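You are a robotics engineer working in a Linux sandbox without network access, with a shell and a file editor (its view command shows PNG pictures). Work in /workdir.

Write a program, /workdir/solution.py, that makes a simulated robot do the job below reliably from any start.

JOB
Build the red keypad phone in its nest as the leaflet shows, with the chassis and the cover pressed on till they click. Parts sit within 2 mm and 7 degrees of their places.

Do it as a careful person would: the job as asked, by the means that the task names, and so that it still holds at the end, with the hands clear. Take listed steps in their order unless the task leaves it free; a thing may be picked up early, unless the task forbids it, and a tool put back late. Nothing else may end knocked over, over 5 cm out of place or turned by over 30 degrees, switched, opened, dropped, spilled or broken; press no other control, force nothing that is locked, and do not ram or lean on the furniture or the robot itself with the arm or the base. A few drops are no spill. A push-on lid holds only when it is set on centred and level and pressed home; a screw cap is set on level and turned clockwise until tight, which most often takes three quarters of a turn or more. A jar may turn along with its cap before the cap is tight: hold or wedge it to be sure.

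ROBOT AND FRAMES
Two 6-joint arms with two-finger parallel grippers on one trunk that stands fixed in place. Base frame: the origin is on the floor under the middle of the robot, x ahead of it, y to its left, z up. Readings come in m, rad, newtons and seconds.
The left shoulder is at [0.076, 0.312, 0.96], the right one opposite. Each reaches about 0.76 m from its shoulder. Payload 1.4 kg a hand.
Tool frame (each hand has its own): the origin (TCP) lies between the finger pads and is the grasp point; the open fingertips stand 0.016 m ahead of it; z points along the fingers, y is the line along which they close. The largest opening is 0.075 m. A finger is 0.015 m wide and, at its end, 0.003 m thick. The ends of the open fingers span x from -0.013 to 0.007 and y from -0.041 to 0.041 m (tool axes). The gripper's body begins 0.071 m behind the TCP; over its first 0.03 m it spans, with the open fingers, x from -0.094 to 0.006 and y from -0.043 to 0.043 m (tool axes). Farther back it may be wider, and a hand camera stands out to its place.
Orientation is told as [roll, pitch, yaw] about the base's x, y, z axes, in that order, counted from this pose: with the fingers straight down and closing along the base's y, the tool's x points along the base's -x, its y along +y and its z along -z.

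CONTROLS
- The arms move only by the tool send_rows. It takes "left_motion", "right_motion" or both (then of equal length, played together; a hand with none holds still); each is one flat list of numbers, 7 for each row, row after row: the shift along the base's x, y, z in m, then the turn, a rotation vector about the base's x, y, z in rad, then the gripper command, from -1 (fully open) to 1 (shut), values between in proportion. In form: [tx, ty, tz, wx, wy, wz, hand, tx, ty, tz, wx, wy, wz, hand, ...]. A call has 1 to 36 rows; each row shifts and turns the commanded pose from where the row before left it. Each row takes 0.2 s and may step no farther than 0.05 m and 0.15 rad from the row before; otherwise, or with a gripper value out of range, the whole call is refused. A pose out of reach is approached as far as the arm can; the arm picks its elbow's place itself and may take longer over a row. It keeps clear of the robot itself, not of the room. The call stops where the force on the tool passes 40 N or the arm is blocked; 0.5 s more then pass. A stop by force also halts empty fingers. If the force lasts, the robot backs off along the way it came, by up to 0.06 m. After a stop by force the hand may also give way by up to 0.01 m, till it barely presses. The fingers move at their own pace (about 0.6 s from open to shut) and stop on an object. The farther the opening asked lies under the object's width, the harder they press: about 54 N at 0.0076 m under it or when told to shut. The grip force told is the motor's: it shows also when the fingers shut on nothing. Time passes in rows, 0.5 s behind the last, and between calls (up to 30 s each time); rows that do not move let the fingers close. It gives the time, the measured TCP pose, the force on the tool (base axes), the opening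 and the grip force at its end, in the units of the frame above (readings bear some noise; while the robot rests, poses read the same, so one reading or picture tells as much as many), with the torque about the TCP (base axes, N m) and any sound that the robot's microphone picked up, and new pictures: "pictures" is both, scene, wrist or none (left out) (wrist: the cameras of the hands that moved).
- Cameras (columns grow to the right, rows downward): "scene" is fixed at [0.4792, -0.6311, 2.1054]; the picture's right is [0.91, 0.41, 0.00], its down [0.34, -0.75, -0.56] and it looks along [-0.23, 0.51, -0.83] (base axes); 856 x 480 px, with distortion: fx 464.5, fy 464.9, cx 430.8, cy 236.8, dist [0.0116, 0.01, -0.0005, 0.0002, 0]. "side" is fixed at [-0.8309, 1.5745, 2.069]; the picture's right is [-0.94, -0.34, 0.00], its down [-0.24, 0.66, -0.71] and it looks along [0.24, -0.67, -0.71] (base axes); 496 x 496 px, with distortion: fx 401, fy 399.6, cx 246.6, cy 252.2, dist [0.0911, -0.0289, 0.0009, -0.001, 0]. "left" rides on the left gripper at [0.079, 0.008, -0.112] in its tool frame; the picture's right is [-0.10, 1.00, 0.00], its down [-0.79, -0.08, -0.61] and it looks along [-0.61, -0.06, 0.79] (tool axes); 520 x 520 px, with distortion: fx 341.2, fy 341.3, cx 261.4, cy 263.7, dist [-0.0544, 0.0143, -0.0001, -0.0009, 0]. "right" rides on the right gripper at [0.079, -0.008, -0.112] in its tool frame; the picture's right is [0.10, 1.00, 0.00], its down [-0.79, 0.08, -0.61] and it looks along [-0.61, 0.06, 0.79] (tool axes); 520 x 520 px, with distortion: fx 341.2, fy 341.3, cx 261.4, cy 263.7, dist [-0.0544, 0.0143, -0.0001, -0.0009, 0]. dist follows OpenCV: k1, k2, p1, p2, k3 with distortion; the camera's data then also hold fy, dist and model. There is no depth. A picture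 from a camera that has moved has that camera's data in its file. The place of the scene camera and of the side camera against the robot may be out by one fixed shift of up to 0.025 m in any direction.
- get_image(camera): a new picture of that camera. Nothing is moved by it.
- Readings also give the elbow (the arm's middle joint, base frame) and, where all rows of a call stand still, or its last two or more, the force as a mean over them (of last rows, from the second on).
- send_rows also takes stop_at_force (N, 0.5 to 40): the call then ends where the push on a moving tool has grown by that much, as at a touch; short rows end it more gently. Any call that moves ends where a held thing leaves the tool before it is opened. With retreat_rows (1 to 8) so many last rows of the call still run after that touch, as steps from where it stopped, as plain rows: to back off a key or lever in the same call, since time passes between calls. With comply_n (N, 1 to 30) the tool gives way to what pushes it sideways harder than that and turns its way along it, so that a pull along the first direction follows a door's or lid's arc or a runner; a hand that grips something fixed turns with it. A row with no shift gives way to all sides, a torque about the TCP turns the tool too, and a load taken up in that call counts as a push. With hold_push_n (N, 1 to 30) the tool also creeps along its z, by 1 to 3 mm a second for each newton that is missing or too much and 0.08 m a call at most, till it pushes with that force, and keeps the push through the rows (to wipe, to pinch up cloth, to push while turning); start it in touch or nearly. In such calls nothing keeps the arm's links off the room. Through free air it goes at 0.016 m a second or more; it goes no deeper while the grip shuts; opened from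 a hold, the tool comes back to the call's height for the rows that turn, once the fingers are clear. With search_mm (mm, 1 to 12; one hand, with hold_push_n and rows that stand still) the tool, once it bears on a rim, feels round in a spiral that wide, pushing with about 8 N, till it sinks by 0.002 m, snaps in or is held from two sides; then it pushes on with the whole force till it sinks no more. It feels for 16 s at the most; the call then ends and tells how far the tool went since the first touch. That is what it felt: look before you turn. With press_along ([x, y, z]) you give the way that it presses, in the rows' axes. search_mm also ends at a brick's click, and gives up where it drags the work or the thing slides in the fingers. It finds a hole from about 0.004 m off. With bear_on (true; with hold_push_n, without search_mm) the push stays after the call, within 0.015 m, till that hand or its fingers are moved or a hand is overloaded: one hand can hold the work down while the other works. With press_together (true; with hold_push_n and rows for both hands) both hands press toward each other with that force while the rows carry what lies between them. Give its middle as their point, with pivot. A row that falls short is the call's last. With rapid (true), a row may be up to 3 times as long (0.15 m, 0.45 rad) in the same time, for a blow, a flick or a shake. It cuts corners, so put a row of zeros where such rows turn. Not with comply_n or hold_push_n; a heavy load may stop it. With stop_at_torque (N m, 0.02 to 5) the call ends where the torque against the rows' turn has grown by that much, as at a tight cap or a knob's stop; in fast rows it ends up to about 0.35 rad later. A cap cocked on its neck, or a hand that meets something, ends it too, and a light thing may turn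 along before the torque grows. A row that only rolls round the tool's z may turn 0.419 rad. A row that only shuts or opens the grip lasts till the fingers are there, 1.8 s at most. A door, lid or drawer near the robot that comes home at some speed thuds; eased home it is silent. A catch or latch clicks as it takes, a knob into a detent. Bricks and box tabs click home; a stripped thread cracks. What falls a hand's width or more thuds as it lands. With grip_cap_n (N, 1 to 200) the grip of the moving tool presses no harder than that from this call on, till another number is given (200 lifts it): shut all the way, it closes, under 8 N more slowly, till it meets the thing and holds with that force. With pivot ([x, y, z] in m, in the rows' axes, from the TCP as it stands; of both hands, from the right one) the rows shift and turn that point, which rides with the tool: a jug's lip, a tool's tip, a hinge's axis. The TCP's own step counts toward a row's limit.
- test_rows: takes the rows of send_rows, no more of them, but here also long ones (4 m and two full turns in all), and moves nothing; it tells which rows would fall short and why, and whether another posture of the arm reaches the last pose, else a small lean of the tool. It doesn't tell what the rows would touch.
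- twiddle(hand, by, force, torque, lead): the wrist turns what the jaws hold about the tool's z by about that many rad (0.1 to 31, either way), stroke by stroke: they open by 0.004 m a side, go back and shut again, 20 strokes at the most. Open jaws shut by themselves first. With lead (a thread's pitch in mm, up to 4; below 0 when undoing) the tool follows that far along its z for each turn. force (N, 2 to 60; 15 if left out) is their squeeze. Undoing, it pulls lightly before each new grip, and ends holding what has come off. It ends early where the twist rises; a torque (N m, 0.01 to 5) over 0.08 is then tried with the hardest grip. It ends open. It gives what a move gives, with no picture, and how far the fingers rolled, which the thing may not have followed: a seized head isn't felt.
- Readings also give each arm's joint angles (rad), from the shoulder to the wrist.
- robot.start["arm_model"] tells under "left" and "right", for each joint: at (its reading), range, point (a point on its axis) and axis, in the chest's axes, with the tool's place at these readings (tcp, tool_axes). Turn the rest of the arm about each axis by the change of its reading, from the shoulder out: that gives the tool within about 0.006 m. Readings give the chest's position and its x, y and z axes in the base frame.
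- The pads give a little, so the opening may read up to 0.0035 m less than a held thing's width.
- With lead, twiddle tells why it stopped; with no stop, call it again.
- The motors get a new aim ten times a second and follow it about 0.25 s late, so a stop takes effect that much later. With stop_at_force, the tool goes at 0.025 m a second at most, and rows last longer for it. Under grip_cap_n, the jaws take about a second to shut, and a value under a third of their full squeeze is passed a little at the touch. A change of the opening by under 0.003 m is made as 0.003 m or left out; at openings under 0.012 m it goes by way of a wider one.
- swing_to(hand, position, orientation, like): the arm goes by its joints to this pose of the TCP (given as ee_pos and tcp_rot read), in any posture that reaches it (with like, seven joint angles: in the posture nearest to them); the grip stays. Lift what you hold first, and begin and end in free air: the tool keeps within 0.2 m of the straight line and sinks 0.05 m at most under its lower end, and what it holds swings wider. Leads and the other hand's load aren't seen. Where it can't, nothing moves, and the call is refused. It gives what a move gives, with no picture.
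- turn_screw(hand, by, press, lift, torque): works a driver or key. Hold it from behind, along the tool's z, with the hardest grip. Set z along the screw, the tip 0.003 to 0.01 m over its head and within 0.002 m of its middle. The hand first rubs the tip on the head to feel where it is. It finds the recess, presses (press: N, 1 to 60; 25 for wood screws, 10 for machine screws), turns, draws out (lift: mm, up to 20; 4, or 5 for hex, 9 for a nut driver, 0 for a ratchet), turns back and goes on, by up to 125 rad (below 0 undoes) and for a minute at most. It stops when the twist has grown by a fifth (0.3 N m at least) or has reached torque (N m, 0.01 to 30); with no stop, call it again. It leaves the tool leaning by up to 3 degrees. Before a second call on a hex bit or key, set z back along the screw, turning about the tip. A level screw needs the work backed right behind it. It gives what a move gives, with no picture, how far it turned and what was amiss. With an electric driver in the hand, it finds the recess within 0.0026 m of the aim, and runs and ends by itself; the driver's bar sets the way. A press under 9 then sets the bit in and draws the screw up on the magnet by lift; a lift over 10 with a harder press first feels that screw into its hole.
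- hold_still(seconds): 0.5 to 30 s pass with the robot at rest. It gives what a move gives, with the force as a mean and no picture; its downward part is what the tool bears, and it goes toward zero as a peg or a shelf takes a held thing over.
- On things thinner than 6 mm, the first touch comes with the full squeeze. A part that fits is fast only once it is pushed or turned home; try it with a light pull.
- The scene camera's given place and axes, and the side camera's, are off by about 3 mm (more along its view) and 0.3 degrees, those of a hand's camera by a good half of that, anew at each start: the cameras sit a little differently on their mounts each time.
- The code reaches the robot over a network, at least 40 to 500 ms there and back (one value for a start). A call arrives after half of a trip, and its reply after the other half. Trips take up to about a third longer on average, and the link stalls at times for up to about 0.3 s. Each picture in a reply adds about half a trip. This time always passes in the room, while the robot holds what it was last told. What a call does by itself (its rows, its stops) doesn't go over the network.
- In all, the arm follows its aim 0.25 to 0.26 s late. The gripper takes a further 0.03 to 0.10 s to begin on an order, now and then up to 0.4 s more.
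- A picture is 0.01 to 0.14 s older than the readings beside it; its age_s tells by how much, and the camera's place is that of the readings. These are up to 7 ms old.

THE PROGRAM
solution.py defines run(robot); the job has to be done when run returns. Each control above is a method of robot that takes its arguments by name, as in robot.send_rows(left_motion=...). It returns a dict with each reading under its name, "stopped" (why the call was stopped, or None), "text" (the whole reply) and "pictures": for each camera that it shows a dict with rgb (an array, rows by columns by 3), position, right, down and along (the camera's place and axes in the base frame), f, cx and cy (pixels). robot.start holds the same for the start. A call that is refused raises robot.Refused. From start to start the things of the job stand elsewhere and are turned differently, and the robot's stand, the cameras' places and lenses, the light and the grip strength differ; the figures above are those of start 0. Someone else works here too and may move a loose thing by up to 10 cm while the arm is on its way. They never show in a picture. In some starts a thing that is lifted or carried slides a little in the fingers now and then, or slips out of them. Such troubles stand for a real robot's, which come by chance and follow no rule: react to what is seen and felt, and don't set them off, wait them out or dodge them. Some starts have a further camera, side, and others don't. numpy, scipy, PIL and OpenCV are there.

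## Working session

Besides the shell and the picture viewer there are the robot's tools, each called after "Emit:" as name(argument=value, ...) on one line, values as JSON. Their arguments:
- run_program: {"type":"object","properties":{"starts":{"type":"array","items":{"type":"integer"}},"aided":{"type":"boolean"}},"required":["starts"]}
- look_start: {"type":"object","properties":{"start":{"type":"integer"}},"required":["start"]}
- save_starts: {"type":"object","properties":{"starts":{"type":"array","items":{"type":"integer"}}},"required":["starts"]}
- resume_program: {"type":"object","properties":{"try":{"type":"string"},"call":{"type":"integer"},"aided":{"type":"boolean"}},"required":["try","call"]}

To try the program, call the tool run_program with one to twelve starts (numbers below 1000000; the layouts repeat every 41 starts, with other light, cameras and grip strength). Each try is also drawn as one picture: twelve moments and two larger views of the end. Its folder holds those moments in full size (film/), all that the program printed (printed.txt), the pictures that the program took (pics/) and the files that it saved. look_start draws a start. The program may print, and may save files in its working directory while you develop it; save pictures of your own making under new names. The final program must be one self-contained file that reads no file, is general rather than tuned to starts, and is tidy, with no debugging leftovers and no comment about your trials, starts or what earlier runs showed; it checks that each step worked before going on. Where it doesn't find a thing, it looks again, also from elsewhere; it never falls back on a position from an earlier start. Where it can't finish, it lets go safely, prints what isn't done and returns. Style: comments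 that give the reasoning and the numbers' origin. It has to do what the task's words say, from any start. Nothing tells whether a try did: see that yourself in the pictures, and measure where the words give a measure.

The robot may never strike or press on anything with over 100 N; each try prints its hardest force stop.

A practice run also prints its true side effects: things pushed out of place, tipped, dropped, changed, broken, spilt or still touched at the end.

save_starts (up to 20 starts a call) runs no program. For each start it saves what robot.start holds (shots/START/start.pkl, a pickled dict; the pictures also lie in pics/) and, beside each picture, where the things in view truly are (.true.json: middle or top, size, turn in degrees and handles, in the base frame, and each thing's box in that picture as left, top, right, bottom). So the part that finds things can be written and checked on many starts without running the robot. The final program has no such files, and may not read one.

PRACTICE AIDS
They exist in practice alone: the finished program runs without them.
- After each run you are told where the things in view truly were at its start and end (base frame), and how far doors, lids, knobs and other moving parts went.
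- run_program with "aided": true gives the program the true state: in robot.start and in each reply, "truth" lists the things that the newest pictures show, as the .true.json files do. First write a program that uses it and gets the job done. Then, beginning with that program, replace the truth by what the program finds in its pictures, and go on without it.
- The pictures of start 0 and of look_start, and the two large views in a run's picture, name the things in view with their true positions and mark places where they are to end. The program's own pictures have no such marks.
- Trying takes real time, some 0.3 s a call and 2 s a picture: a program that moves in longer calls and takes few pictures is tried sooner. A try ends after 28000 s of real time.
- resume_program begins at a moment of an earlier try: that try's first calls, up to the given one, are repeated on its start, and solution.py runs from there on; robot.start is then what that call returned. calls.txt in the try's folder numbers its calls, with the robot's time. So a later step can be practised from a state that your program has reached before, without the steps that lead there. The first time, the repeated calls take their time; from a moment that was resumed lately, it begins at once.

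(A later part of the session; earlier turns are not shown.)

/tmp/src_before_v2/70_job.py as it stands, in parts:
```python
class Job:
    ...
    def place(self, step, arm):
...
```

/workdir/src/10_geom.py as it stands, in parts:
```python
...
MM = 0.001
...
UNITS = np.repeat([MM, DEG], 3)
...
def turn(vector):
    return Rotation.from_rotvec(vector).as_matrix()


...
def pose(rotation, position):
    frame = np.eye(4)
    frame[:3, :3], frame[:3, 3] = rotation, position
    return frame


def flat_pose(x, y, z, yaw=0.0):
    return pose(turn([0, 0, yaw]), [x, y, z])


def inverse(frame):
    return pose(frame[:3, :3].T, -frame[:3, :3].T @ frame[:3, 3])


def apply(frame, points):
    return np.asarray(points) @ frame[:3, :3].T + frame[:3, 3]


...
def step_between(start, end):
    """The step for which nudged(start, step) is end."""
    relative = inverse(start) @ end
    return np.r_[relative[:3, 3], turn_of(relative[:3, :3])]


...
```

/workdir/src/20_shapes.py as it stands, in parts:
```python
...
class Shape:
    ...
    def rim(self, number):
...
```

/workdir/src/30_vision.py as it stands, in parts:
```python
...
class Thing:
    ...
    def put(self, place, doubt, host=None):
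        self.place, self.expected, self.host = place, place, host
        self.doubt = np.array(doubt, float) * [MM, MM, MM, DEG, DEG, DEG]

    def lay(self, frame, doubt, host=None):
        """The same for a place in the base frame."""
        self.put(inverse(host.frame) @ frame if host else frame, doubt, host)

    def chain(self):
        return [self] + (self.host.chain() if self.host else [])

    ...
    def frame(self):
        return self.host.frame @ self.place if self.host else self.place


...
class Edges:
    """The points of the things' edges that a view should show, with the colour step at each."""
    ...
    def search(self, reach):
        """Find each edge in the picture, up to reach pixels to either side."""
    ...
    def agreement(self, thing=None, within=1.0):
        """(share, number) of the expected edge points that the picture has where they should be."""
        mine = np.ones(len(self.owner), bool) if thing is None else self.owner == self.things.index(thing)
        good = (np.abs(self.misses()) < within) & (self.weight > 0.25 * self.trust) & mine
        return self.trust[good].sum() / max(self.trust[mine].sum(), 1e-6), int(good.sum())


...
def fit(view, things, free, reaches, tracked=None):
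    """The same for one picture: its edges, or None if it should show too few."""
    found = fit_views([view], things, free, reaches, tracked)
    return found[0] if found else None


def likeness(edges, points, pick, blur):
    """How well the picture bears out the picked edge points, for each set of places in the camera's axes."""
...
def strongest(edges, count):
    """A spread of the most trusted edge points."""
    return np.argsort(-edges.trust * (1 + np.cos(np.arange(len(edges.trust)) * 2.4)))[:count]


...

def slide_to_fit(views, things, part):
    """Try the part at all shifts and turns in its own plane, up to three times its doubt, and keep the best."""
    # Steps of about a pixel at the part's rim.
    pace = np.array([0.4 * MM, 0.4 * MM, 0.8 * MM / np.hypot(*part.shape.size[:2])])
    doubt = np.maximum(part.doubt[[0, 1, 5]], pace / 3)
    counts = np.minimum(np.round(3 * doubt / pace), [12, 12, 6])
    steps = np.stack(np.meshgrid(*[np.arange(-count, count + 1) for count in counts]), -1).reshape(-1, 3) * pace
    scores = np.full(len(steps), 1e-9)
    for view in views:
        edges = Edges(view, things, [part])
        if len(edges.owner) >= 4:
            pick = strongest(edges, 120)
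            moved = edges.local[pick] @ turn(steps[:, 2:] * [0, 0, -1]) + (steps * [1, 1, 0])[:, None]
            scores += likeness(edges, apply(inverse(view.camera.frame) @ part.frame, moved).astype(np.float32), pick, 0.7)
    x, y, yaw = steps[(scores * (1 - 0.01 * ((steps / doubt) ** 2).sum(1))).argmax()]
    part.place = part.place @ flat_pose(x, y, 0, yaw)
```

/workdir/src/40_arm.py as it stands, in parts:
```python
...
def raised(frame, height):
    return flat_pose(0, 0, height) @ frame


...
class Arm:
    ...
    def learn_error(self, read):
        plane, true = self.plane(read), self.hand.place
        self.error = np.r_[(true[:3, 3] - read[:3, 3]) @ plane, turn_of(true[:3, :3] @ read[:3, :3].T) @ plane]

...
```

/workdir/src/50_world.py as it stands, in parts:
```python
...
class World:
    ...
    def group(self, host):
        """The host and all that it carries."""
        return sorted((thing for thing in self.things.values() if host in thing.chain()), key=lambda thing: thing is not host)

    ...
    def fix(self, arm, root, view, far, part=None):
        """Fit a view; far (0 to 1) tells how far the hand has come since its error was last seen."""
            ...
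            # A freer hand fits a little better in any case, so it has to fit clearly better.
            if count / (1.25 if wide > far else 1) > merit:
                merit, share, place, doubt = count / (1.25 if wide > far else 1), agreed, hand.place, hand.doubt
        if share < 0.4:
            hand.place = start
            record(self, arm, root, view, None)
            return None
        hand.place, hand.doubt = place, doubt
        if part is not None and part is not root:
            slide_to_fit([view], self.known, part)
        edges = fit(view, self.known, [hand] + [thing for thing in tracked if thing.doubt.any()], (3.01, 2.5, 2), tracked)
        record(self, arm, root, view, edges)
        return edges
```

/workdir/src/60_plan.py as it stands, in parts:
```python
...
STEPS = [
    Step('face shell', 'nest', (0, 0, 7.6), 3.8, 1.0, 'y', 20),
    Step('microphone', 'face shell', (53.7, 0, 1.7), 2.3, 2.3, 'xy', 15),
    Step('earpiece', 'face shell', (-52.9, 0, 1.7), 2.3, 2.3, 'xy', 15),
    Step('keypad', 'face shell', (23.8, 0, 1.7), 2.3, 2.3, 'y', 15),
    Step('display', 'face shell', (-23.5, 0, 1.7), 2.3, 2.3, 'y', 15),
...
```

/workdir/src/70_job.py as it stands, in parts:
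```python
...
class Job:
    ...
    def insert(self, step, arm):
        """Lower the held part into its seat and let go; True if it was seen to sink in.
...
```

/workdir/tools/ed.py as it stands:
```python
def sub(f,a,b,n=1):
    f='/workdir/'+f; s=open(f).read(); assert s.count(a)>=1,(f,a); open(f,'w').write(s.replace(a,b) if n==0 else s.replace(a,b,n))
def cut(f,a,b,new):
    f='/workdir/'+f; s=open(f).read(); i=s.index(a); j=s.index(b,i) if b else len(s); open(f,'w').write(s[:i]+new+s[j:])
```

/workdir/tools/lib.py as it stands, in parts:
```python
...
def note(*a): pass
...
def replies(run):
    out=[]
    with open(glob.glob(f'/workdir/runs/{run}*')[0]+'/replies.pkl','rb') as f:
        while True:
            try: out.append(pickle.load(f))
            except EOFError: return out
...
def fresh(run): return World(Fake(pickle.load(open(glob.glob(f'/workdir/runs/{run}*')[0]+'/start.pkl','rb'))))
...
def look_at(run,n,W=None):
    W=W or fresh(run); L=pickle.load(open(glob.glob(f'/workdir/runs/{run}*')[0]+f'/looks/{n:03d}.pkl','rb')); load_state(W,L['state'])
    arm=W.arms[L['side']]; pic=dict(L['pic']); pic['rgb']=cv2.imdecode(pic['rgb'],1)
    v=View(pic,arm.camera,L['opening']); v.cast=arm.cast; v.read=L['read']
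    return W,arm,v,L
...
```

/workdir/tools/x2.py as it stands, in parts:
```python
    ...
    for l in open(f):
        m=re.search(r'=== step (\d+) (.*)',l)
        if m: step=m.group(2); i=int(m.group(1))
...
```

View /workdir/view/p.png

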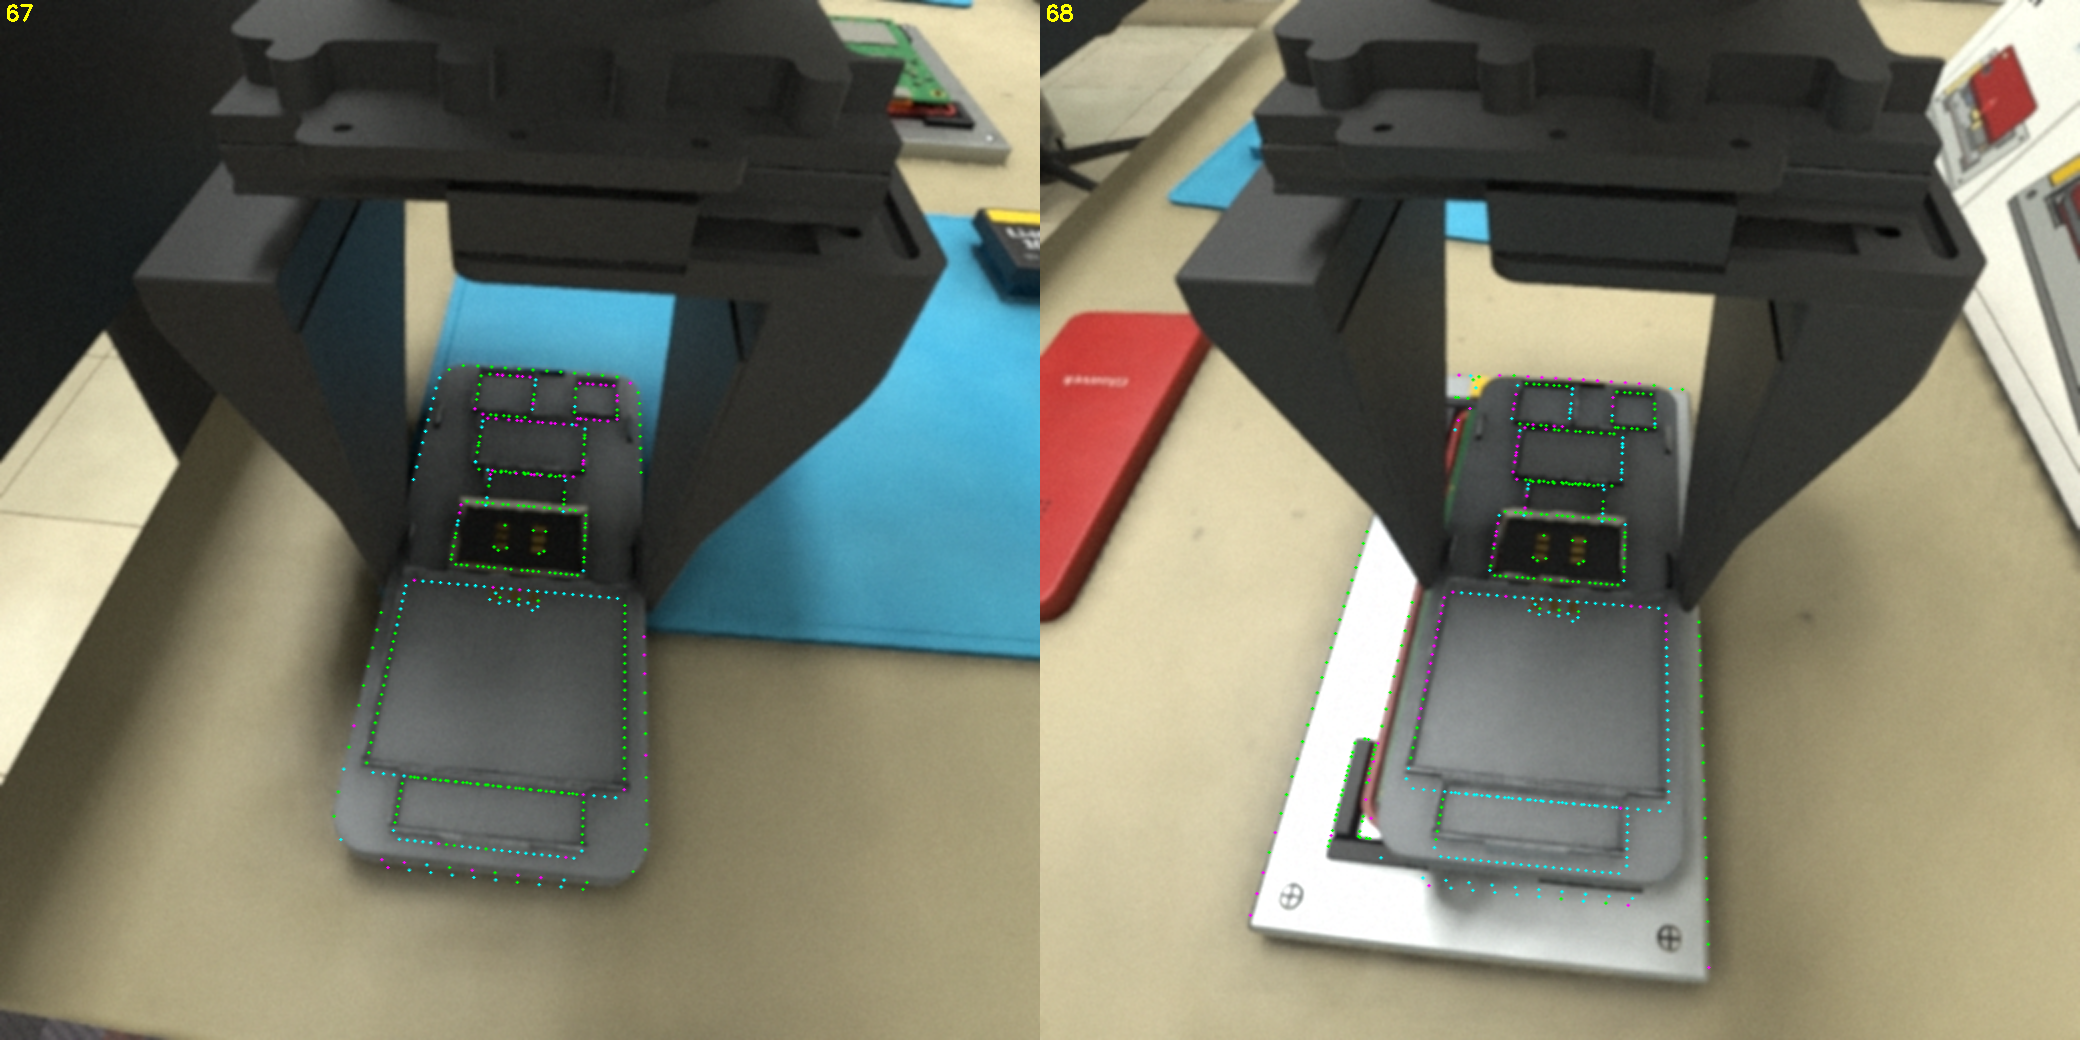

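```bash
cd /workdir && cat > tools/sl.py <<'E'
import re,glob,sys,numpy as np
def vec(s): return np.array([float(v) for v in re.findall(r'-?\d+\.\d+',s)])
for f in sorted(glob.glob('/workdir/runs/04[0-9]_*/log.txt')+glob.glob('/workdir/runs/05[0-9]_*/log.txt')):
    step='';last=None;grip=''
    for l in open(f):
        if '=== step' in l: step=l.split('step')[1].strip(); last=None
        if '] grip' in l: grip=l.split('grip')[1].strip()
        if '] held' in l: last=np.zeros(6)
        if 'left the tool' in l or 'TROUBLE' in l: print(f.split('/')[-2],step,'|',l.strip()[:110])
        m=re.search(r'slid (\[.*?\])',l)
        if m and last is not None:
            v=vec(m.group(1))
            if np.abs(v-last)[:3].max()>0.7 or np.abs(v-last)[3:].max()>3: print(f.split('/')[-2],step,grip,'|',re.sub(' +',' ',l.strip())[:170])
            last=v
E
python tools/sl.py
```

```text
040_start102 0 face shell | [20|10|93]    reply: stopped in row 5 (right hand): the held thing left the tool; the commanded pose is now th
040_start102 0 face shell | [20|10|93] TROUBLE the face shell is not where it was T[234 137 10 y-97 t0]
040_start102 8 torch lamp right 180 0 direct | [536|133|1092] hover [-0.5 -0.3 5.9 -0.3 -0.8 -0.0] slid [-0.4 0.0 0.0 -0.0 0.0 0.0] (0.39 11) T[400 -40 24 y-91 t2]
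040_start102 8 torch lamp right 180 0 direct | [537|134|1096] down [ 1.6 2.0 1.7 0.2 0.9 -0.1] slid [ 0.6 -0.0 -0.0 0.0 0.7 0.0] (0.23 7) T[402 -42 21 y-91 t3]
040_start102 9 camera right 90 0 direct | [563|142|1162] over [-0.1 8.6 22.1 -0.2 0.9 -0.5] slid [-0.0 1.2 0.0 -0.8 -0.0 -0.0] (0.28 18) T[382 -39 44 y-91 t6]
040_start102 9 camera right 90 0 direct | [577|145|1188] down [ 1.3 -0.5 -0.7 0.9 0.1 -0.1] slid [ 0.0 -0.0 -0.0 -0.0 0.2 -0.3] (0.41 15) T[374 -40 21 y-90 t6]
040_start107 5 main board | [360|90|771] TROUBLE the nest is not where it was T[434 -39 14 y-90 t0]
040_start107 5 main board | [367|92|799]    reply: stopped in row 1 (right hand): the held thing left the tool; the commanded pose is now 
040_start107 5 main board | [371|92|806]    reply: stopped in row 1 (right hand): the held thing left the tool; the commanded pose is now 
040_start107 9 camera right 90 10 direct | [552|138|1206] over [-1.5 0.8 20.5 -3.9 -0.4 0.6] slid [-0.0 0.4 -0.0 -3.9 -0.5 0.2] (0.74 37) T[427 13 40 y-89 t4]
040_start107 9 camera right 90 10 direct | [561|139|1220] hover [-0.1 0.8 7.3 3.5 0.5 -0.6] slid [-0.0 1.0 0.0 -0.3 -0.0 -0.2] (0.66 35) T[426 11 26 y-89 t4]
040_start107 12 test card right 180 5 direct | [690|171|1508] hover [-0.9 -0.6 7.9 -0.8 0.6 -0.3] [-0.7 0.5 0.1] slid [ 1.9 -0.2 -0.0 -0.2 -0.1 -0.2] T[433 -34 27 y-90 t2]
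040_start112 9 camera left 90 0 direct | [631|156|1016] hover [-1.0 1.7 6.0 -0.9 0.1 0.2] slid [ 0.0 0.8 0.0 -0.5 -0.0 0.0] (0.21 16) T[426 112 25 y-89 t1]
040_start112 12 test card right 180 15 direct | [782|196|1315] hover [-0.1 -0.0 6.1 0.7 4.3 0.4] [ 1.0 0.1 -1.1] slid [-0.1 -0.2 0.0 1.1 3.9 0.4] T[435 63 28 y-90 t2]
040_start117 1 microphone left 90 0 direct | [119|25|237] hover [ 0.2 -2.3 4.2 0.8 0.1 -0.1] slid [-0.0 -1.1 -0.0 1.0 0.0 -0.0] (0.14 11) T[382 -44 14 y-90 t3]
040_start117 1 microphone left 90 0 direct | [134|26|255] hover [ 0.1 1.1 4.5 -0.6 0.1 -0.1] slid [ 0.0 0.3 0.0 0.4 0.1 -0.0] (0.63 22) T[384 -44 15 y-90 t4]
040_start117 12 test card | [754|181|1437] TROUBLE the right mat is not where it was T[439 -268 10 y-99 t0]
040_start117 14 battery cover left 0 0 direct | [875|211|1711] over [ 0.9 0.8 28.2 0.0 1.2 0.8] slid [-1.0 0.1 -0.0 -0.2 1.1 0.8] (0.53 59) T[384 9 46 y-90 t1]
040_start117 14 battery cover left 0 0 direct | [918|217|1779] slide [-1.5 0.9 2.9 2.2 -1.2 -0.5] slid [-1.4 -0.0 -0.1 1.4 -2.5 0.1] (0.41 41) T[385 11 19 y-90 t2]
040_start117 14 battery cover left 0 0 direct | [924|218|1789] slide [ 1.6 1.3 4.0 -0.3 1.1 -0.1] slid [ 0.1 -0.0 -0.0 0.8 -1.8 0.1] (0.58 61) T[385 9 19 y-90 t4]
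040_start121 5 main board | [246|63|498] TROUBLE the left mat is not where it was T[429 278 10 y-85 t0]
040_start121 13 small battery | [883|203|1850] TROUBLE the right mat is not where it was T[573 -141 10 y-97 t0]
040_start82 7 vibration motor | [1043|133|1510] TROUBLE the fingers get no hold on the vibration motor T[410 62 0 y-32 t0]
040_start82 7 vibration motor left 0 0 direct | [1255|147|1786] down [-1.9 0.7 4.3 0.2 1.0 -0.0] slid [-2.1 -0.0 -0.1 0.0 0.7 0.1] (0.81 70) T[485 78 22 y-90 t1]
040_start82 7 vibration motor left 0 0 direct | [1258|148|1790] slide [-0.3 0.7 4.2 -0.1 -0.9 0.0] slid [-0.6 -0.0 -0.0 -0.2 -0.5 0.3] (0.62 59) T[485 78 22 y-90 t2]
040_start83 9 camera left 90 0 direct | [486|135|953] down [ 1.8 3.0 3.1 -0.1 -0.3 -0.3] slid [-0.0 0.7 0.0 -0.5 -0.1 0.1] (0.28 20) T[429 160 21 y-90 t1]
040_start83 12 test card right 90 25 direct | [647|172|1279] hover [-0.9 -1.5 5.1 -0.7 0.4 -1.9] [ 1.2 1.0 -0.1] slid [-0.1 -1.6 -0.1 4.5 0.3 -1.5] T[435 114 28 y-91 t26]
040_start83 12 test card right 90 25 direct | [660|173|1295] hover [ 0.4 2.2 5.5 -6.3 -0.2 1.7] [-3.9 -0.5 0.7] slid [ 0.0 0.4 0.0 -1.7 0.0 0.0] T[436 113 28 y-89 t26]
040_start83 12 test card right 90 25 direct | [666|174|1304] hover [0.9 0.0 3.6 5.0 0.1 0.0] [ 1.3 -1.0 -2.1] slid [ 0.0 -0.9 -0.1 2.9 0.0 0.1] T[435 112 26 y-88 t26]
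040_start83 12 test card right 90 25 direct | [677|175|1318] hover [-1.0 -2.3 6.2 2.5 0.5 -0.5] [2.9 1.0 0.8] slid [-0.0 -1.9 -0.1 5.3 0.6 -0.5] T[434 114 29 y-90 t26]
040_start83 12 test card right 90 25 direct | [684|176|1328] hover [ 1.8 4.0 5.4 -4.2 -0.6 0.3] [-5.1 -1.7 0.5] slid [-0.0 -0.3 -0.0 1.1 0.1 -0.1] T[439 112 28 y-91 t26]
040_start84 9 camera right 90 5 direct | [360|103|740] hover [ 1.1 0.3 3.4 -0.4 -0.0 -0.1] slid [ 0.0 1.0 0.0 -0.8 0.1 -0.1] (0.27 21) T[376 60 22 y-91 t1]
040_start89 12 test card | [1003|225|1965]    reply: stopped in row 1 (right hand): the held thing left the tool; the commanded pose is n
040_start89 12 test card | [1003|225|1965] TROUBLE the test card is not where it was T[435 12 27 y-88 t8]
040_start89 12 test card | [1083|247|2154] TROUBLE the fingers get no hold on the test card T[433 13 22 y-89 t0]
040_start89 12 test card | [1150|267|2315] TROUBLE the fingers get no hold on the test card T[434 12 22 y-89 t0]
040_start89 12 test card | [1218|287|2474] TROUBLE the fingers get no hold on the test card T[434 12 22 y-89 t0]
040_start89 12 test card | [1311|307|2674] TROUBLE the fingers get no hold on the test card T[434 13 22 y-90 t0]
040_start89 12 test card | [1380|327|2831] TROUBLE the fingers get no hold on the test card T[433 12 22 y-90 t0]
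040_start89 12 test card | [1458|347|3019] TROUBLE the fingers get no hold on the test card T[434 12 22 y-89 t0]
040_start89 12 test card | [1542|368|3209] TROUBLE the fingers get no hold on the test card T[434 12 22 y-89 t0]
040_start90 0 face shell right 180 0 direct | [35|14|116] over [-19.3 0.1 24.6 0.7 -0.1 -1.1] slid [-1.4 -0.2 0.0 -0.1 -1.2 1.0] (0.99 500) T[385 -70 31 y-91 t1]
040_start90 5 main board | [312|82|584]    reply: stopped in row 7 (right hand): the held thing left the tool; the commanded pose is now 
040_start90 5 main board | [312|82|584] TROUBLE the main board is not where it was T[371 74 10 y-78 t0]
040_start90 6 chassis right 180 5 direct | [463|117|812] hover [ 0.1 -1.1 6.6 -0.9 1.1 0.0] slid [ 0.8 -0.1 0.0 -0.3 0.7 -0.2] (0.64 231) T[383 -90 18 y-90 t1]
040_start90 10 aerial right 180 0 direct | [689|174|1243] slide [ 1.0 -0.2 1.7 0.1 0.6 -0.3] slid [ 1.2 0.0 -0.0 -0.1 0.4 -0.1] (0.17 21) T[384 -143 20 y-90 t1]
040_start90 14 battery cover right 180 0 direct | [857|216|1611] over [-0.3 2.1 23.8 0.9 1.4 -0.7] slid [ 1.0 -0.1 0.1 0.4 1.1 -0.1] (0.81 83) T[386 -89 44 y-90 t1]
040_start95 1 microphone right 180 0 direct | [80|28|215] hover [ 2.5 0.9 4.0 0.0 0.6 -0.1] slid [ 1.2 0.0 -0.0 -0.1 0.6 -0.0] (0.28 22) T[434 -95 14 y-91 t0]
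040_start95 1 microphone right 180 0 direct | [90|29|226] hover [-1.5 -0.5 4.4 -0.4 -0.5 0.2] slid [-0.1 0.0 0.0 -0.4 0.4 0.0] (0.63 34) T[433 -92 14 y-90 t1]
040_start95 6 chassis right 180 0 direct | [398|104|746] over [-0.9 0.2 22.5 0.1 1.9 -0.4] slid [ 1.6 -0.0 0.0 0.3 1.6 -0.3] (0.6 206) T[434 -39 34 y-90 t1]
040_start95 6 chassis right 180 0 direct | [495|127|956] slide [ 1.3 0.4 2.6 0.0 0.7 -0.1] slid [ 0.8 -0.1 0.1 0.6 1.3 -0.2] (0.55 194) T[434 -42 16 y-90 t1]
040_start95 6 chassis | [530|134|1021] TROUBLE the chassis is not where it was T[394 -43 1 y-65 t12]
040_start98 3 keypad | [235|55|426]    reply: stopped in row 17 (left hand): the held thing left the tool; the commanded pose is now 
040_start98 3 keypad | [235|55|426] TROUBLE the keypad is not where it was T[447 60 12 y-91 t0]
040_start98 3 keypad | [256|63|483] TROUBLE the nest is not where it was T[343 59 4 y-120 t0]
040_start98 3 keypad | [259|64|489] TROUBLE the nest is not where it was T[343 59 4 y-120 t0]
040_start98 3 keypad | [262|65|495] TROUBLE the nest is not where it was T[343 59 4 y-120 t0]
040_start98 3 keypad | [265|66|501] TROUBLE the nest is not where it was T[343 59 4 y-120 t0]
040_start98 3 keypad | [268|67|507] TROUBLE the nest is not where it was T[343 59 4 y-120 t0]
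040_start98 3 keypad | [272|68|522] TROUBLE the nest is not where it was T[343 59 4 y-120 t0]
040_start98 3 keypad | [276|69|536] TROUBLE the nest is not where it was T[343 59 4 y-120 t0]
040_start98 3 keypad | [280|70|554] TROUBLE the nest is not where it was T[343 59 4 y-120 t0]
041_start128 0 face shell | [23|7|70] TROUBLE the face shell is not where it was T[245 265 10 y-110 t0]
041_start128 0 face shell left 0 15 direct | [46|15|116] over [ 1.2 -2.3 21.5 0.4 -2.2 0.4] slid [ 0.8 -0.0 0.4 0.2 -1.8 0.3] (0.97 367) T[382 9 27 y-89 t1]
041_start128 6 chassis | [263|65|424] TROUBLE the chassis is not where it was T[250 45 0 y19 t0]
048_start129 4 display | [211|61|415]    reply: head pan, tilt: [-0.129, 1.171] / stopped in row 20 (left hand): the held thing left th
048_start129 4 display | [211|61|415] TROUBLE the display is not where it was T[391 -69 12 y-90 t0]
048_start129 6 chassis right 180 0 direct | [415|111|782] over [-0.0 2.1 22.3 0.9 -0.7 0.7] slid [ 1.9 0.2 -0.1 0.7 -0.9 0.2] (0.57 174) T[386 -88 32 y-89 t1]
048_start129 10 aerial right 180 0 direct | [794|167|1318] over [-3.8 2.7 24.8 0.9 1.8 0.4] slid [ 1.3 -0.0 -0.0 -0.2 1.1 -0.3] (0.6 41) T[387 -139 41 y-89 t1]
048_start129 14 battery cover | [1136|214|1772] TROUBLE the fingers get no hold on the battery cover T[210 -66 0 y-81 t0]
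048_start132 1 microphone right 180 0 direct | [127|30|264] hover [ 4.0 1.5 4.5 0.2 1.6 -0.1] slid [ 1.7 -0.0 -0.0 0.2 1.9 0.3] (0.25 15) T[435 -96 14 y-90 t0]
048_start132 1 microphone right 180 0 direct | [151|32|289] down [-1.7 0.2 2.3 -0.5 -1.8 -0.5] slid [-0.0 0.0 0.0 -0.2 0.3 -0.1] (0.66 38) T[434 -92 12 y-90 t2]
048_start132 9 camera right 90 5 direct | [588|123|1029] hover [-0.6 1.8 7.0 -0.2 -0.2 0.4] slid [ 0.0 0.9 0.0 -0.8 -0.0 0.1] (0.37 27) T[427 11 26 y-90 t1]
048_start132 9 camera right 90 5 direct | [599|124|1042] hover [ 0.6 -1.2 4.2 0.5 -0.2 -0.1] slid [-0.0 0.1 0.0 -0.2 -0.1 0.1] (0.57 24) T[425 10 23 y-90 t1]
048_start132 9 camera right 90 5 direct | [623|126|1069] hover [ 1.8 1.2 5.0 -0.5 -0.3 0.2] slid [ 0.0 0.9 0.0 -0.9 0.0 0.1] (0.37 27) T[426 8 24 y-90 t1]
048_start132 12 test card right 180 0 direct | [754|161|1318] hover [ 1.1 -0.5 4.7 0.1 1.9 -0.0] [ 1.5 0.5 -2.1] slid [-0.1 -0.2 0.0 0.5 3.6 0.3] T[433 -40 26 y-90 t3]
048_start133 4 display | [207|51|383]    reply: stopped in row 9 (left hand): the held thing left the tool; the commanded pose is now t
048_start133 4 display | [207|51|383] TROUBLE the display is not where it was T[520 235 3 y-98 t13]
048_start134 6 chassis right 180 0 direct | [246|68|420] over [11.5 10.2 18.4 -0.5 -1.5 0.6] slid [ 2.7 0.0 -0.1 0.1 -0.8 0.7] (0.47 135) T[394 3 26 y-90 t1]
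048_start134 7 vibration motor right 180 5 direct | [781|131|1125] over [-4.7 -2.0 18.8 0.5 2.7 0.3] slid [-0.4 -0.0 0.0 0.1 3.3 0.1] (0.97 84) T[382 31 39 y-90 t1]
048_start134 12 test card right 180 0 direct | [1092|190|1597] hover [-1.0 0.2 7.5 -0.7 -1.6 -0.3] [-1.4 -0.3 0.5] slid [ 1.7 -0.1 -0.0 0.2 0.4 0.2] T[384 15 27 y-90 t3]
048_start135 6 chassis | [335|71|594] TROUBLE the fingers get no hold on the chassis T[250 19 0 y0 t0]
048_start137 9 camera right 90 10 direct | [460|100|748] over [ 0.1 0.6 20.9 -3.2 0.3 0.5] slid [ 0.0 0.1 0.0 -3.2 -0.0 0.1] (0.39 13) T[377 60 39 y-90 t1]
048_start137 9 camera right 90 10 direct | [462|101|752] hover [ 1.2 0.4 4.3 1.9 -0.0 -0.3] slid [ 0.0 1.0 0.0 -1.0 0.1 -0.0] (0.31 23) T[376 59 22 y-90 t3]
048_start137 14 battery cover | [621|141|1041] TROUBLE the battery cover is not where it was T[298 -210 3 y-81 t0]
048_start140 1 microphone | [75|20|167] TROUBLE the microphone is not where it was T[557 222 10 y-79 t0]
048_start140 1 microphone | [116|31|244] TROUBLE the microphone is not where it was T[555 229 3 y-80 t90]
048_start140 1 microphone right 180 0 direct | [170|56|375] over [-7.4 1.6 23.8 0.3 1.4 0.6] slid [ 1.5 0.0 -0.0 -0.1 1.1 -0.1] (0.37 28) T[435 -37 33 y-149 t90]
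048_start140 1 microphone | [200|62|411] TROUBLE the microphone is not where it was T[434 -44 9 y-90 t90]
048_start140 1 microphone | [206|66|429] TROUBLE the microphone is not where it was T[434 -44 9 y-90 t90]
048_start140 1 microphone | [212|70|450] TROUBLE the microphone is not where it was T[434 -44 9 y-90 t90]
048_start140 1 microphone | [218|74|469] TROUBLE the microphone is not where it was T[434 -44 9 y-90 t90]
048_start140 1 microphone | [224|78|490] TROUBLE the microphone is not where it was T[434 -44 9 y-90 t90]
048_start140 1 microphone | [230|82|510] TROUBLE the microphone is not where it was T[434 -44 9 y-90 t90]
048_start141 0 face shell | [11|7|71] TROUBLE the face shell is not where it was T[272 215 10 y-73 t0]
048_start141 7 vibration motor right 180 5 direct | [322|83|575] over [-1.3 1.7 21.7 0.7 3.1 -0.6] slid [-0.3 -0.0 0.0 0.1 3.1 -0.4] (0.96 85) T[386 28 41 y-90 t1]
048_start141 9 camera right 90 5 direct | [528|115|831] hover [-0.3 -0.0 6.3 -0.8 -0.4 0.2] slid [ 0.0 0.8 0.0 -1.2 -0.1 0.1] (0.48 31) T[374 61 25 y-88 t3]
048_start142 7 vibration motor right 180 5 direct | [420|97|780] over [-0.4 -0.4 23.2 -0.2 4.0 -0.2] slid [-0.4 0.0 0.0 -0.0 3.4 -0.0] (0.97 84) T[434 -23 42 y-91 t0]
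048_start142 9 camera right 90 10 direct | [536|122|969] over [ 4.1 -1.1 21.7 -4.5 0.4 -0.0] slid [ 0.0 0.4 0.0 -3.4 0.2 -0.1] (0.62 30) T[424 7 41 y-90 t1]
048_start142 12 test card right 180 0 direct | [851|167|1426] hover [ 2.2 0.5 4.2 0.7 -3.8 0.7] [ 1.2 -0.3 -0.7] slid [ 0.1 -0.1 0.0 0.7 0.2 0.6] T[435 -40 25 y-89 t5]
048_start144 0 face shell left 0 0 direct | [20|11|87] over [ 7.5 -9.0 17.5 1.0 1.5 0.3] slid [ 2.6 -0.1 -0.1 0.4 1.0 -0.0] (0.98 437) T[425 52 23 y-90 t1]
048_start144 3 keypad | [165|39|304] TROUBLE the nest is not where it was T[431 28 12 y-90 t2]
048_start145 0 face shell | [63|9|122] TROUBLE the face shell is not where it was T[231 203 7 y-95 t11]
048_start145 6 chassis | [895|76|611] TROUBLE the chassis is not where it was T[208 -113 0 y76 t0]
048_start145 6 chassis | [1038|79|647] TROUBLE the chassis is not where it was T[208 -113 0 y76 t0]
048_start145 6 chassis | [1181|82|681] TROUBLE the chassis is not where it was T[208 -113 0 y76 t0]
048_start145 6 chassis | [1324|85|718] TROUBLE the chassis is not where it was T[208 -113 0 y76 t0]
048_start145 6 chassis | [1465|88|756] TROUBLE the chassis is not where it was T[208 -113 0 y76 t0]
048_start145 6 chassis | [1606|91|792] TROUBLE the chassis is not where it was T[208 -113 0 y76 t0]
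048_start145 6 chassis | [1747|94|831] TROUBLE the chassis is not where it was T[208 -113 0 y76 t0]
048_start145 6 chassis | [1890|97|876] TROUBLE the chassis is not where it was T[208 -113 0 y76 t0]
```

```bash
cd /workdir && cat tools/rise.py tools/rest.py tools/verdict.py; python - <<'E'
import pickle
L=pickle.load(open('/workdir/runs/048_start134/looks/068.pkl','rb'))
print(L['truth']['chassis']); print(L['truth'].keys()); print([v for k,v in L['truth'].items() if 'nest' in k])
E
```

```text
import sys,re; sys.path.insert(0,'/workdir/tools')
from lib import *
SEAT={'face shell':7.6,'microphone':9.3,'earpiece':9.3,'keypad':9.3,'display':9.3,'main board':13.9,'chassis':12.6,'battery cover':20.9,'test card':22.45}
rows=[]
for d in sorted(sum((glob.glob(f'/workdir/runs/{p}*') for p in sys.argv[1:]),[])):
    run=d.split('/')[-1]; R={n:(kw,o) for n,name,kw,o in replies(run) if name=='send_rows'}; cur=None
    nums=lambda s:[float(x) for x in re.findall(r'-?\d+\.?\d*',s)]
    for l in open(d+'/log.txt'):
        m=re.search(r'=== step \d+ (.*)',l)
        if m: part=m.group(1)
        if '] grip ' in l: grip=l.split('grip')[1].split()
        if '] held ' in l and 'T[' in l:
            n=int(l[1:].split('|')[0]); s=grip[0]
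            if n not in R or n-1 not in R: continue
            mv=(np.array(R[n][1][s+'_ee_pos'])-R[n-1][1][s+'_ee_pos'])*1e3
            cur=dict(run=run,n=n,part=part,grip=grip,mv=mv,T=nums(l.split('T[')[1]),off=nums(l.split('held')[1].split(']')[0]),err=[]); rows.append(cur)
        if ('] hover ' in l or '] down ' in l) and 'T[' in l and cur and cur['part']==part:
            est=nums(re.split('hover|down',l)[1].split(']')[0]); T=nums(l.split('T[')[1])
            size=SHAPES[part].size[:2]*1e3
            cur['err'].append(T[2]+T[4]*np.pi/180*size.min()/2-SEAT.get(part,19.0)-est[2])
rows=[r for r in rows if r['err'] and r['part'] not in('test card','chassis','battery cover','main board','face shell')]
for r in sorted(rows,key=lambda r:np.mean(r['err'])):
    e=np.mean(r['err'])
    if e>1.0 or r['mv'][2]>1 or e<-.8: print(r['run'][4:],r['n'],r['part'][:8],*r['grip'][:3],'mv',np.round(r['mv'],1),'foot',r['T'][2],'t',r['T'][4],'off',r['off'][:3],'err %.1f'%e)
e=np.array([np.mean(r['err']) for r in rows]); z=np.array([r['mv'][2] for r in rows]); print(len(rows),e.mean(),e.std(),np.corrcoef(e,z.clip(0))[0,1],np.percentile(z,[2,10,50,90,98]))
out=[]
Ws={}
for r in rows:
    d='/workdir/runs/'+r['run']
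    k=[int(l.split('|')[1]) for l in open(d+'/log.txt') if l.startswith(f"[{r['n']}|") and '] held' in l][0]
    W=Ws.get(r['run']) or Ws.setdefault(r['run'],fresh(r['run']))
    W,arm,v,L=look_at(r['run'],k-1,W); p0=W[r['part']].frame.copy(); h0=arm.hand.place.copy(); root0=W[r['part']].chain()[-1].frame.copy()
    W,arm,v,L=look_at(r['run'],k,W); p1=W[r['part']].frame.copy(); h1=arm.hand.place.copy()
    fx=np.cross(h1[:3,1],[0,0,1]); fx*=np.sign(fx@h1[:3,0]); ray=p1[:3,3]-arm.camera.frame[:3,3]
    top=np.array([0,0,.005]); dx=(apply(p1,top)-apply(p0,top))@fx*1e3; dz=(apply(p1,top)-apply(p0,top))[2]*1e3
    hv=(h1-h0)[:3,3]*1e3
    out.append([np.mean(r['err']),dx,dz,hv@fx,hv[2],r['mv']@fx,r['mv'][2],(ray@fx)/ray[2],r['T'][4]])
    if abs(dx)>.8 or np.mean(r['err'])>1.6: print(r['run'][4:],r['part'][:8],*r['grip'][:3],np.round(out[-1],1))
out=np.array([o for o in out if o[-1]<45]); np.save('/tmp/rise.npy',out)
A=np.c_[np.ones(len(out)),out[:,1],out[:,5],out[:,6]]; c=np.linalg.lstsq(A,out[:,0],rcond=None)[0]; print(c,out[:,0].std(),(out[:,0]-A@c).std()); print(np.corrcoef(out.T)[0])
import re,glob,sys,numpy as np
rows=[]
for pre in sys.argv[1:]:
  for f in sorted(glob.glob(f'/workdir/runs/{pre}*/log.txt')):
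    part=None; down=None; first=True
    for l in open(f):
        m=re.search(r'=== step \d+ (.*)',l)
        if m: part=m.group(1); down=None
        nums=lambda s:[float(x) for x in re.findall(r'-?\d+\.?\d*',s)]
        if '] down ' in l: down=(nums(l.split('down')[1].split(']')[0]), l.split('T[')[-1].strip(']\n')); first=True
        if '] rest ' in l and 'T[' in l:
            b=re.findall(r'\[([^\]]*)\]',l); miss=nums(b[1]); sc=nums(b[2]); T=nums(b[3]); lift=float(l.split('lift')[1].split()[0])
            rows.append((f.split('/')[-2],b[0].split('|')[1],part,miss,lift,sc,T,down,first)); first=False
bad=[r for r in rows if r[6][4]>=2]; good=[r for r in rows if r[6][4]<2]
def show(r): print(r[0][:3]+r[0][9:],r[1],r[2][:10].ljust(10),r[3],r[4],r[5],'t',r[6][4],r[6][2],'|',(r[7][0][:3],r[7][1].split()[2]) if r[7] and r[8] else '')
print(len(bad),len(good))
for r in bad:
    if r[2]!='test card' and r[6][4]<80: show(r)
print('good, small margins')
for r in good:
    if r[5][0]-max(r[5][1:])<1.5 and r[2]!='test card': show(r)
import sys; sys.path.insert(0,'/workdir/tools')
from lib import *
for d in sorted(glob.glob(f'/workdir/runs/{sys.argv[1]}*')):
    run=d.split('/')[-1]; last={}
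    for n,name,kw,o in replies(run):
        for t in o.get('truth') or []: last[t['name']]=(n,t)
    sh=last['face shell'][1]; c=np.array(sh['centre'][:2])*1e3; out=[]
    for s in STEPS[1:]:
        if s.part not in last: out.append(s.part+' ?'); continue
        n,t=last[s.part]; want=c+[s.seat[1],-s.seat[0]]; e=np.array(t['centre'][:2])*1e3-want
        if np.abs(e).max()>1.6 or t.get('tilt',0)>1 or abs(t['yaw']+90)>3: out.append(f"{s.part}@{n} {np.round(e,0)} y{t['yaw']:.0f} t{t.get('tilt',0)}")
    print(run,n,'; '.join(out[:4]))
{'name': 'chassis', 'centre': [0.394, 0.003, 0.774], 'size': [0.124, 0.054, 0.012], 'yaw': -90.0, 'tilt': 1, 'foot_top_z': [0.766, 0.781]}
dict_keys(['face shell', 'earpiece', 'display', 'keypad', 'microphone', 'main board', 'camera', 'torch lamp', 'loudspeaker', 'vibration motor', 'small battery', 'aerial', 'test card', 'chassis', 'battery cover', 'thumb nut'])
[]
```

```bash
cd /workdir && cp -r src src_048 && PYTHONPATH=tools:$PYTHONPATH python - <<'E'
from ed import *
cut('src/30_vision.py','def slide_to_fit','    part.place = part.place @ flat_pose(x, y, 0, yaw)','''def slide_to_fit(views, things, part, sag=0.0):
    """Try the part at all shifts and turns in its own plane, up to three times its doubt, and lower by up to sag."""
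    # Steps of about a pixel at the part's rim.
    pace = np.array([0.4 * MM, 0.4 * MM, 0.8 * MM, 0.8 * MM / np.hypot(*part.shape.size[:2])])
    doubt = np.maximum(part.doubt[[0, 1, 2, 5]], pace / 3)
    counts = np.minimum(np.round(3 * doubt / pace), [12, 12, 0, 6])
    ranges = [np.arange(-count - more, count + 1) for count, more in zip(counts, [0, 0, round(sag / pace[2]), 0])]
    steps = np.stack(np.meshgrid(*ranges), -1).reshape(-1, 4) * pace
    scores = np.full(len(steps), 1e-9)
    for view in views:
        edges = Edges(view, things, [part])
        if len(edges.owner) >= 4:
            pick = strongest(edges, 120)
            moved = edges.local[pick] @ turn(steps[:, 3:] * [0, 0, -1]) + steps[:, None, :3]
            scores += likeness(edges, apply(inverse(view.camera.frame) @ part.frame, moved).astype(np.float32), pick, 0.7)
''')
E
tail -22 src/30_vision.py; cat tools/ed.py
```

```text
    while len(best) < count and scores.max() > 0:
        best.append(turns[scores.argmax()])
        scores[np.linalg.norm((turns - best[-1]) * [1, 1, 0.5], axis=1) < 1.7 * DEG] = 0
    return best


def slide_to_fit(views, things, part, sag=0.0):
    """Try the part at all shifts and turns in its own plane, up to three times its doubt, and lower by up to sag."""
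    # Steps of about a pixel at the part's rim.
    pace = np.array([0.4 * MM, 0.4 * MM, 0.8 * MM, 0.8 * MM / np.hypot(*part.shape.size[:2])])
    doubt = np.maximum(part.doubt[[0, 1, 2, 5]], pace / 3)
    counts = np.minimum(np.round(3 * doubt / pace), [12, 12, 0, 6])
    ranges = [np.arange(-count - more, count + 1) for count, more in zip(counts, [0, 0, round(sag / pace[2]), 0])]
    steps = np.stack(np.meshgrid(*ranges), -1).reshape(-1, 4) * pace
    scores = np.full(len(steps), 1e-9)
    for view in views:
        edges = Edges(view, things, [part])
        if len(edges.owner) >= 4:
            pick = strongest(edges, 120)
            moved = edges.local[pick] @ turn(steps[:, 3:] * [0, 0, -1]) + steps[:, None, :3]
            scores += likeness(edges, apply(inverse(view.camera.frame) @ part.frame, moved).astype(np.float32), pick, 0.7)
    part.place = part.place @ flat_pose(x, y, 0, yaw)
def sub(f,a,b,n=1):
    f='/workdir/'+f; s=open(f).read(); assert s.count(a)>=1,(f,a); open(f,'w').write(s.replace(a,b) if n==0 else s.replace(a,b,n))
def cut(f,a,b,new):
    f='/workdir/'+f; s=open(f).read(); i=s.index(a); j=s.index(b,i) if b else len(s); open(f,'w').write(s[:i]+new+s[j:])
```

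```bash
cd /workdir && PYTHONPATH=tools:$PYTHONPATH python - <<'E'
from ed import *
sub('src/30_vision.py','''    part.place = part.place @ flat_pose(x, y, 0, yaw)''','''    part.place = part.place @ flat_pose(*steps[(scores * (1 - 0.01 * ((steps / doubt) ** 2).sum(1))).argmax()])''')
sub('src/50_world.py','''        if part is not None and part is not root:
            slide_to_fit([view], self.known, part)
''','''        if part is not None and part.host is hand:
            # What slides in the fingers slides downward, by up to the 6 mm that they cover of it.
            part.place = pose(part.place[:3, :3], part.expected[:3, 3])
            slide_to_fit([view], self.known, part, 6 * MM)
        elif part is not None and part is not root:
            slide_to_fit([view], self.known, part)
''')
E
cat > tools/inhand.py <<'E'
import sys,re; sys.path.insert(0,'/workdir/tools')
from lib import *
import lib
# replays the in-hand fits of recorded runs with other priors; writes rows for inhand2.py
def in_jaws(yaw,d): return np.array(d)[[1,0,2,4,3,5]] if yaw%180 else np.array(d)
HELD=eval(sys.argv[2]); GRIPD=eval('lambda rise:'+sys.argv[3]); LIFT=eval('lambda rise:'+sys.argv[4]); out=[]
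for d in sorted(glob.glob(f'/workdir/runs/{sys.argv[1]}*')):
    run=d.split('/')[-1]; W=fresh(run); R={n:o for n,name,kw,o in replies(run)}; cur=None
    for l in open(d+'/log.txt'):
        m=re.search(r'=== step (\d+) (.*)',l)
        if m and m.group(2)!='end': step=STEPS[int(m.group(1))]; cur=None
        if '] grip ' in l: yaw=int(l.split('grip')[1].split()[1])
        w=re.match(r'\[(\d+)\|(\d+)\|\d+\] (held|over|hover|down) ',l)
        if not w: continue
        n,k,word=int(w.group(1)),int(w.group(2)),w.group(3)
        if word=='held':
            W,arm,v,L=look_at(run,k,W); W,arm,_,L0=look_at(run,k-1,W); part=W[step.part]; root=part.chain()[-1]
            arm.learn_error(arm.read); arm.note({**R[n-1]}); before=arm.hand.place[2,3]; arm.note({**R[n]}); rise=max(0,arm.hand.place[2,3]-before)/MM
            held=inverse(arm.hand.place)@part.frame; held[1,3]=0; thin=step.tip<0
            doubt=in_jaws(yaw,(0.3,1.5,1,8,1,1) if thin else GRIPD(rise))
            if not thin and part.doubt[2]>.5*MM: doubt=np.maximum(doubt,part.doubt/UNITS)
            part.lay(raised(arm.hand.place@held,LIFT(rise)*MM),doubt,part.host)
            e=W.fix(arm,root,v,0.02,part)
            held=inverse(arm.hand.place)@part.frame; held[1,3]=0; cur=dict(anchor=held,place=held,k=k,rise=rise)
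            continue
        if not cur: continue
        W,arm,v,L=look_at(run,k,W); part=W[step.part]
        if part.host is not arm.hand or step.part not in (L['truth'] or {}): continue
        seat=W[step.host].frame@flat_pose(*np.array(step.seat)*MM); mid=[0,0,part.shape.high[:,2].max()/2]
        old=apply(inverse(seat)@part.frame,mid)/MM
        part.put(cur['anchor'],in_jaws(yaw,HELD),arm.hand); part.place=pose(cur['place'][:3,:3],cur['anchor'][:3,3])
        slide_to_fit([v],W.known,part,6*MM); e=fit(v,W.known,[part],(3.01,2.5,2),[part]); cur['place']=part.place
        new=apply(inverse(seat)@part.frame,mid)/MM; t=L['truth'][step.part]; c=np.array(t['centre'])*1e3
        nx=W['nest'].frame[:2,3]*1e3; tn=np.round((nx-[384,10.3])/50)*50+[384,10.3]; dn=c[:2]-tn
        host=step_between(W['nest'].frame,seat)/MM
        true=np.array([-dn[1]-host[0],dn[0]-host[1],c[2]-seat[2,3]*1e3])
        out.append((run,k,step.part,yaw,word,old-true,new-true,step_between(part.expected,part.place)/UNITS,e.agreement()[0] if e else 0,cur['k'],cur['rise'],t.get('tilt',0)))
pickle.dump(out,open(sys.argv[5],'wb'))
E
cat > tools/inhand2.py <<'E'
import pickle,sys,numpy as np
np.set_printoptions(precision=2,suppress=True,linewidth=200,floatmode='fixed')
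rows=[r for r in pickle.load(open(sys.argv[1],'rb')) if r[-1]<45]
for p in dict.fromkeys(r[2] for r in rows):
    rs=[r for r in rows if r[2]==p]; f=lambda r,i:r[i][[1,0,2]]*([1,1,1] if r[3]==90 else [-1,-1,1]) if r[3]%180 else r[i]*([1,1,1] if r[3]==0 else [-1,-1,1])
    o=np.array([f(r,5) for r in rs]); n=np.array([f(r,6) for r in rs])
    print(p[:10].ljust(10),len(rs),'old',o.mean(0),o.std(0),'new',n.mean(0),n.std(0))
if len(sys.argv)>2:
  for r in rows:
    if np.abs(r[6][:2]).max()>1.5 or abs(r[6][2])>2 or abs(r[7][2])>1.5: print(r[0][9:],r[1],r[2][:8],r[3],r[4],np.round(r[5],1),np.round(r[6],1),np.round(r[7],1),'%.2f'%r[8],r[9],'%.1f'%r[10])
E
time python tools/inhand.py 048 "(0.25,0.2,1.0,2,3,2)" "(0.4,1,0.7+rise/2,1,1,2)" "0.3+rise/2" /tmp/a.pkl && python tools/inhand2.py /tmp/a.pkl
```

```text
face shell 49 old [ 0.05 -0.04 -3.14] [0.46 0.32 0.65] new [-0.09 -0.04 -2.93] [0.45 0.32 0.56]
microphone 36 old [ 0.71 -0.26 -0.83] [0.67 0.33 0.67] new [ 0.38 -0.26 -0.29] [0.40 0.33 0.55]
earpiece   34 old [ 0.84 -0.07 -1.32] [0.63 0.31 0.82] new [ 0.20 -0.06 -0.43] [0.37 0.32 0.49]
keypad     39 old [ 0.16 -0.02 -0.77] [1.50 0.29 0.66] new [-0.08 -0.01 -0.45] [1.51 0.29 0.56]
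display    37 old [ 0.31 -0.05 -0.44] [0.33 0.27 0.29] new [ 0.14 -0.04 -0.20] [0.38 0.27 0.34]
main board 36 old [ 0.01  0.00 -0.61] [0.32 0.27 0.50] new [ 0.01  0.00 -0.62] [0.31 0.27 0.49]
chassis    89 old [-0.80 -0.06  0.17] [1.08 0.33 1.19] new [-0.03 -0.03 -0.68] [0.60 0.32 0.53]
vibration  51 old [ 0.81 -0.08 -1.05] [0.74 0.33 0.48] new [ 0.58 -0.09 -0.69] [0.67 0.33 0.42]
torch lamp 29 old [ 0.59 -0.11 -0.30] [0.99 0.31 0.80] new [ 0.29 -0.12  0.09] [0.75 0.31 0.70]
camera     39 old [ 0.85 -0.15 -0.84] [0.82 0.34 0.72] new [-0.20 -0.16  0.12] [0.62 0.34 1.17]
aerial     30 old [ 0.46 -0.17  0.16] [0.69 0.36 1.01] new [ 0.40 -0.17  0.20] [0.52 0.36 0.70]
loudspeake 31 old [ 1.16 -0.05 -0.56] [0.75 0.38 0.68] new [ 0.88 -0.05 -0.15] [0.66 0.38 0.51]
test card  36 old [-0.52 -0.02  0.94] [1.17 0.28 0.59] new [-0.55 -0.01  0.92] [1.40 0.28 0.84]
small batt 29 old [ 1.27 -0.09 -0.96] [0.57 0.29 0.92] new [ 0.86 -0.09 -0.36] [0.43 0.31 0.46]
battery co 35 old [ 0.44  0.04 -0.10] [0.48 0.29 0.46] new [ 0.47  0.05 -0.22] [0.41 0.30 0.42]
real	4m1.939s
user	3m59.446s
sys	0m9.976s
```

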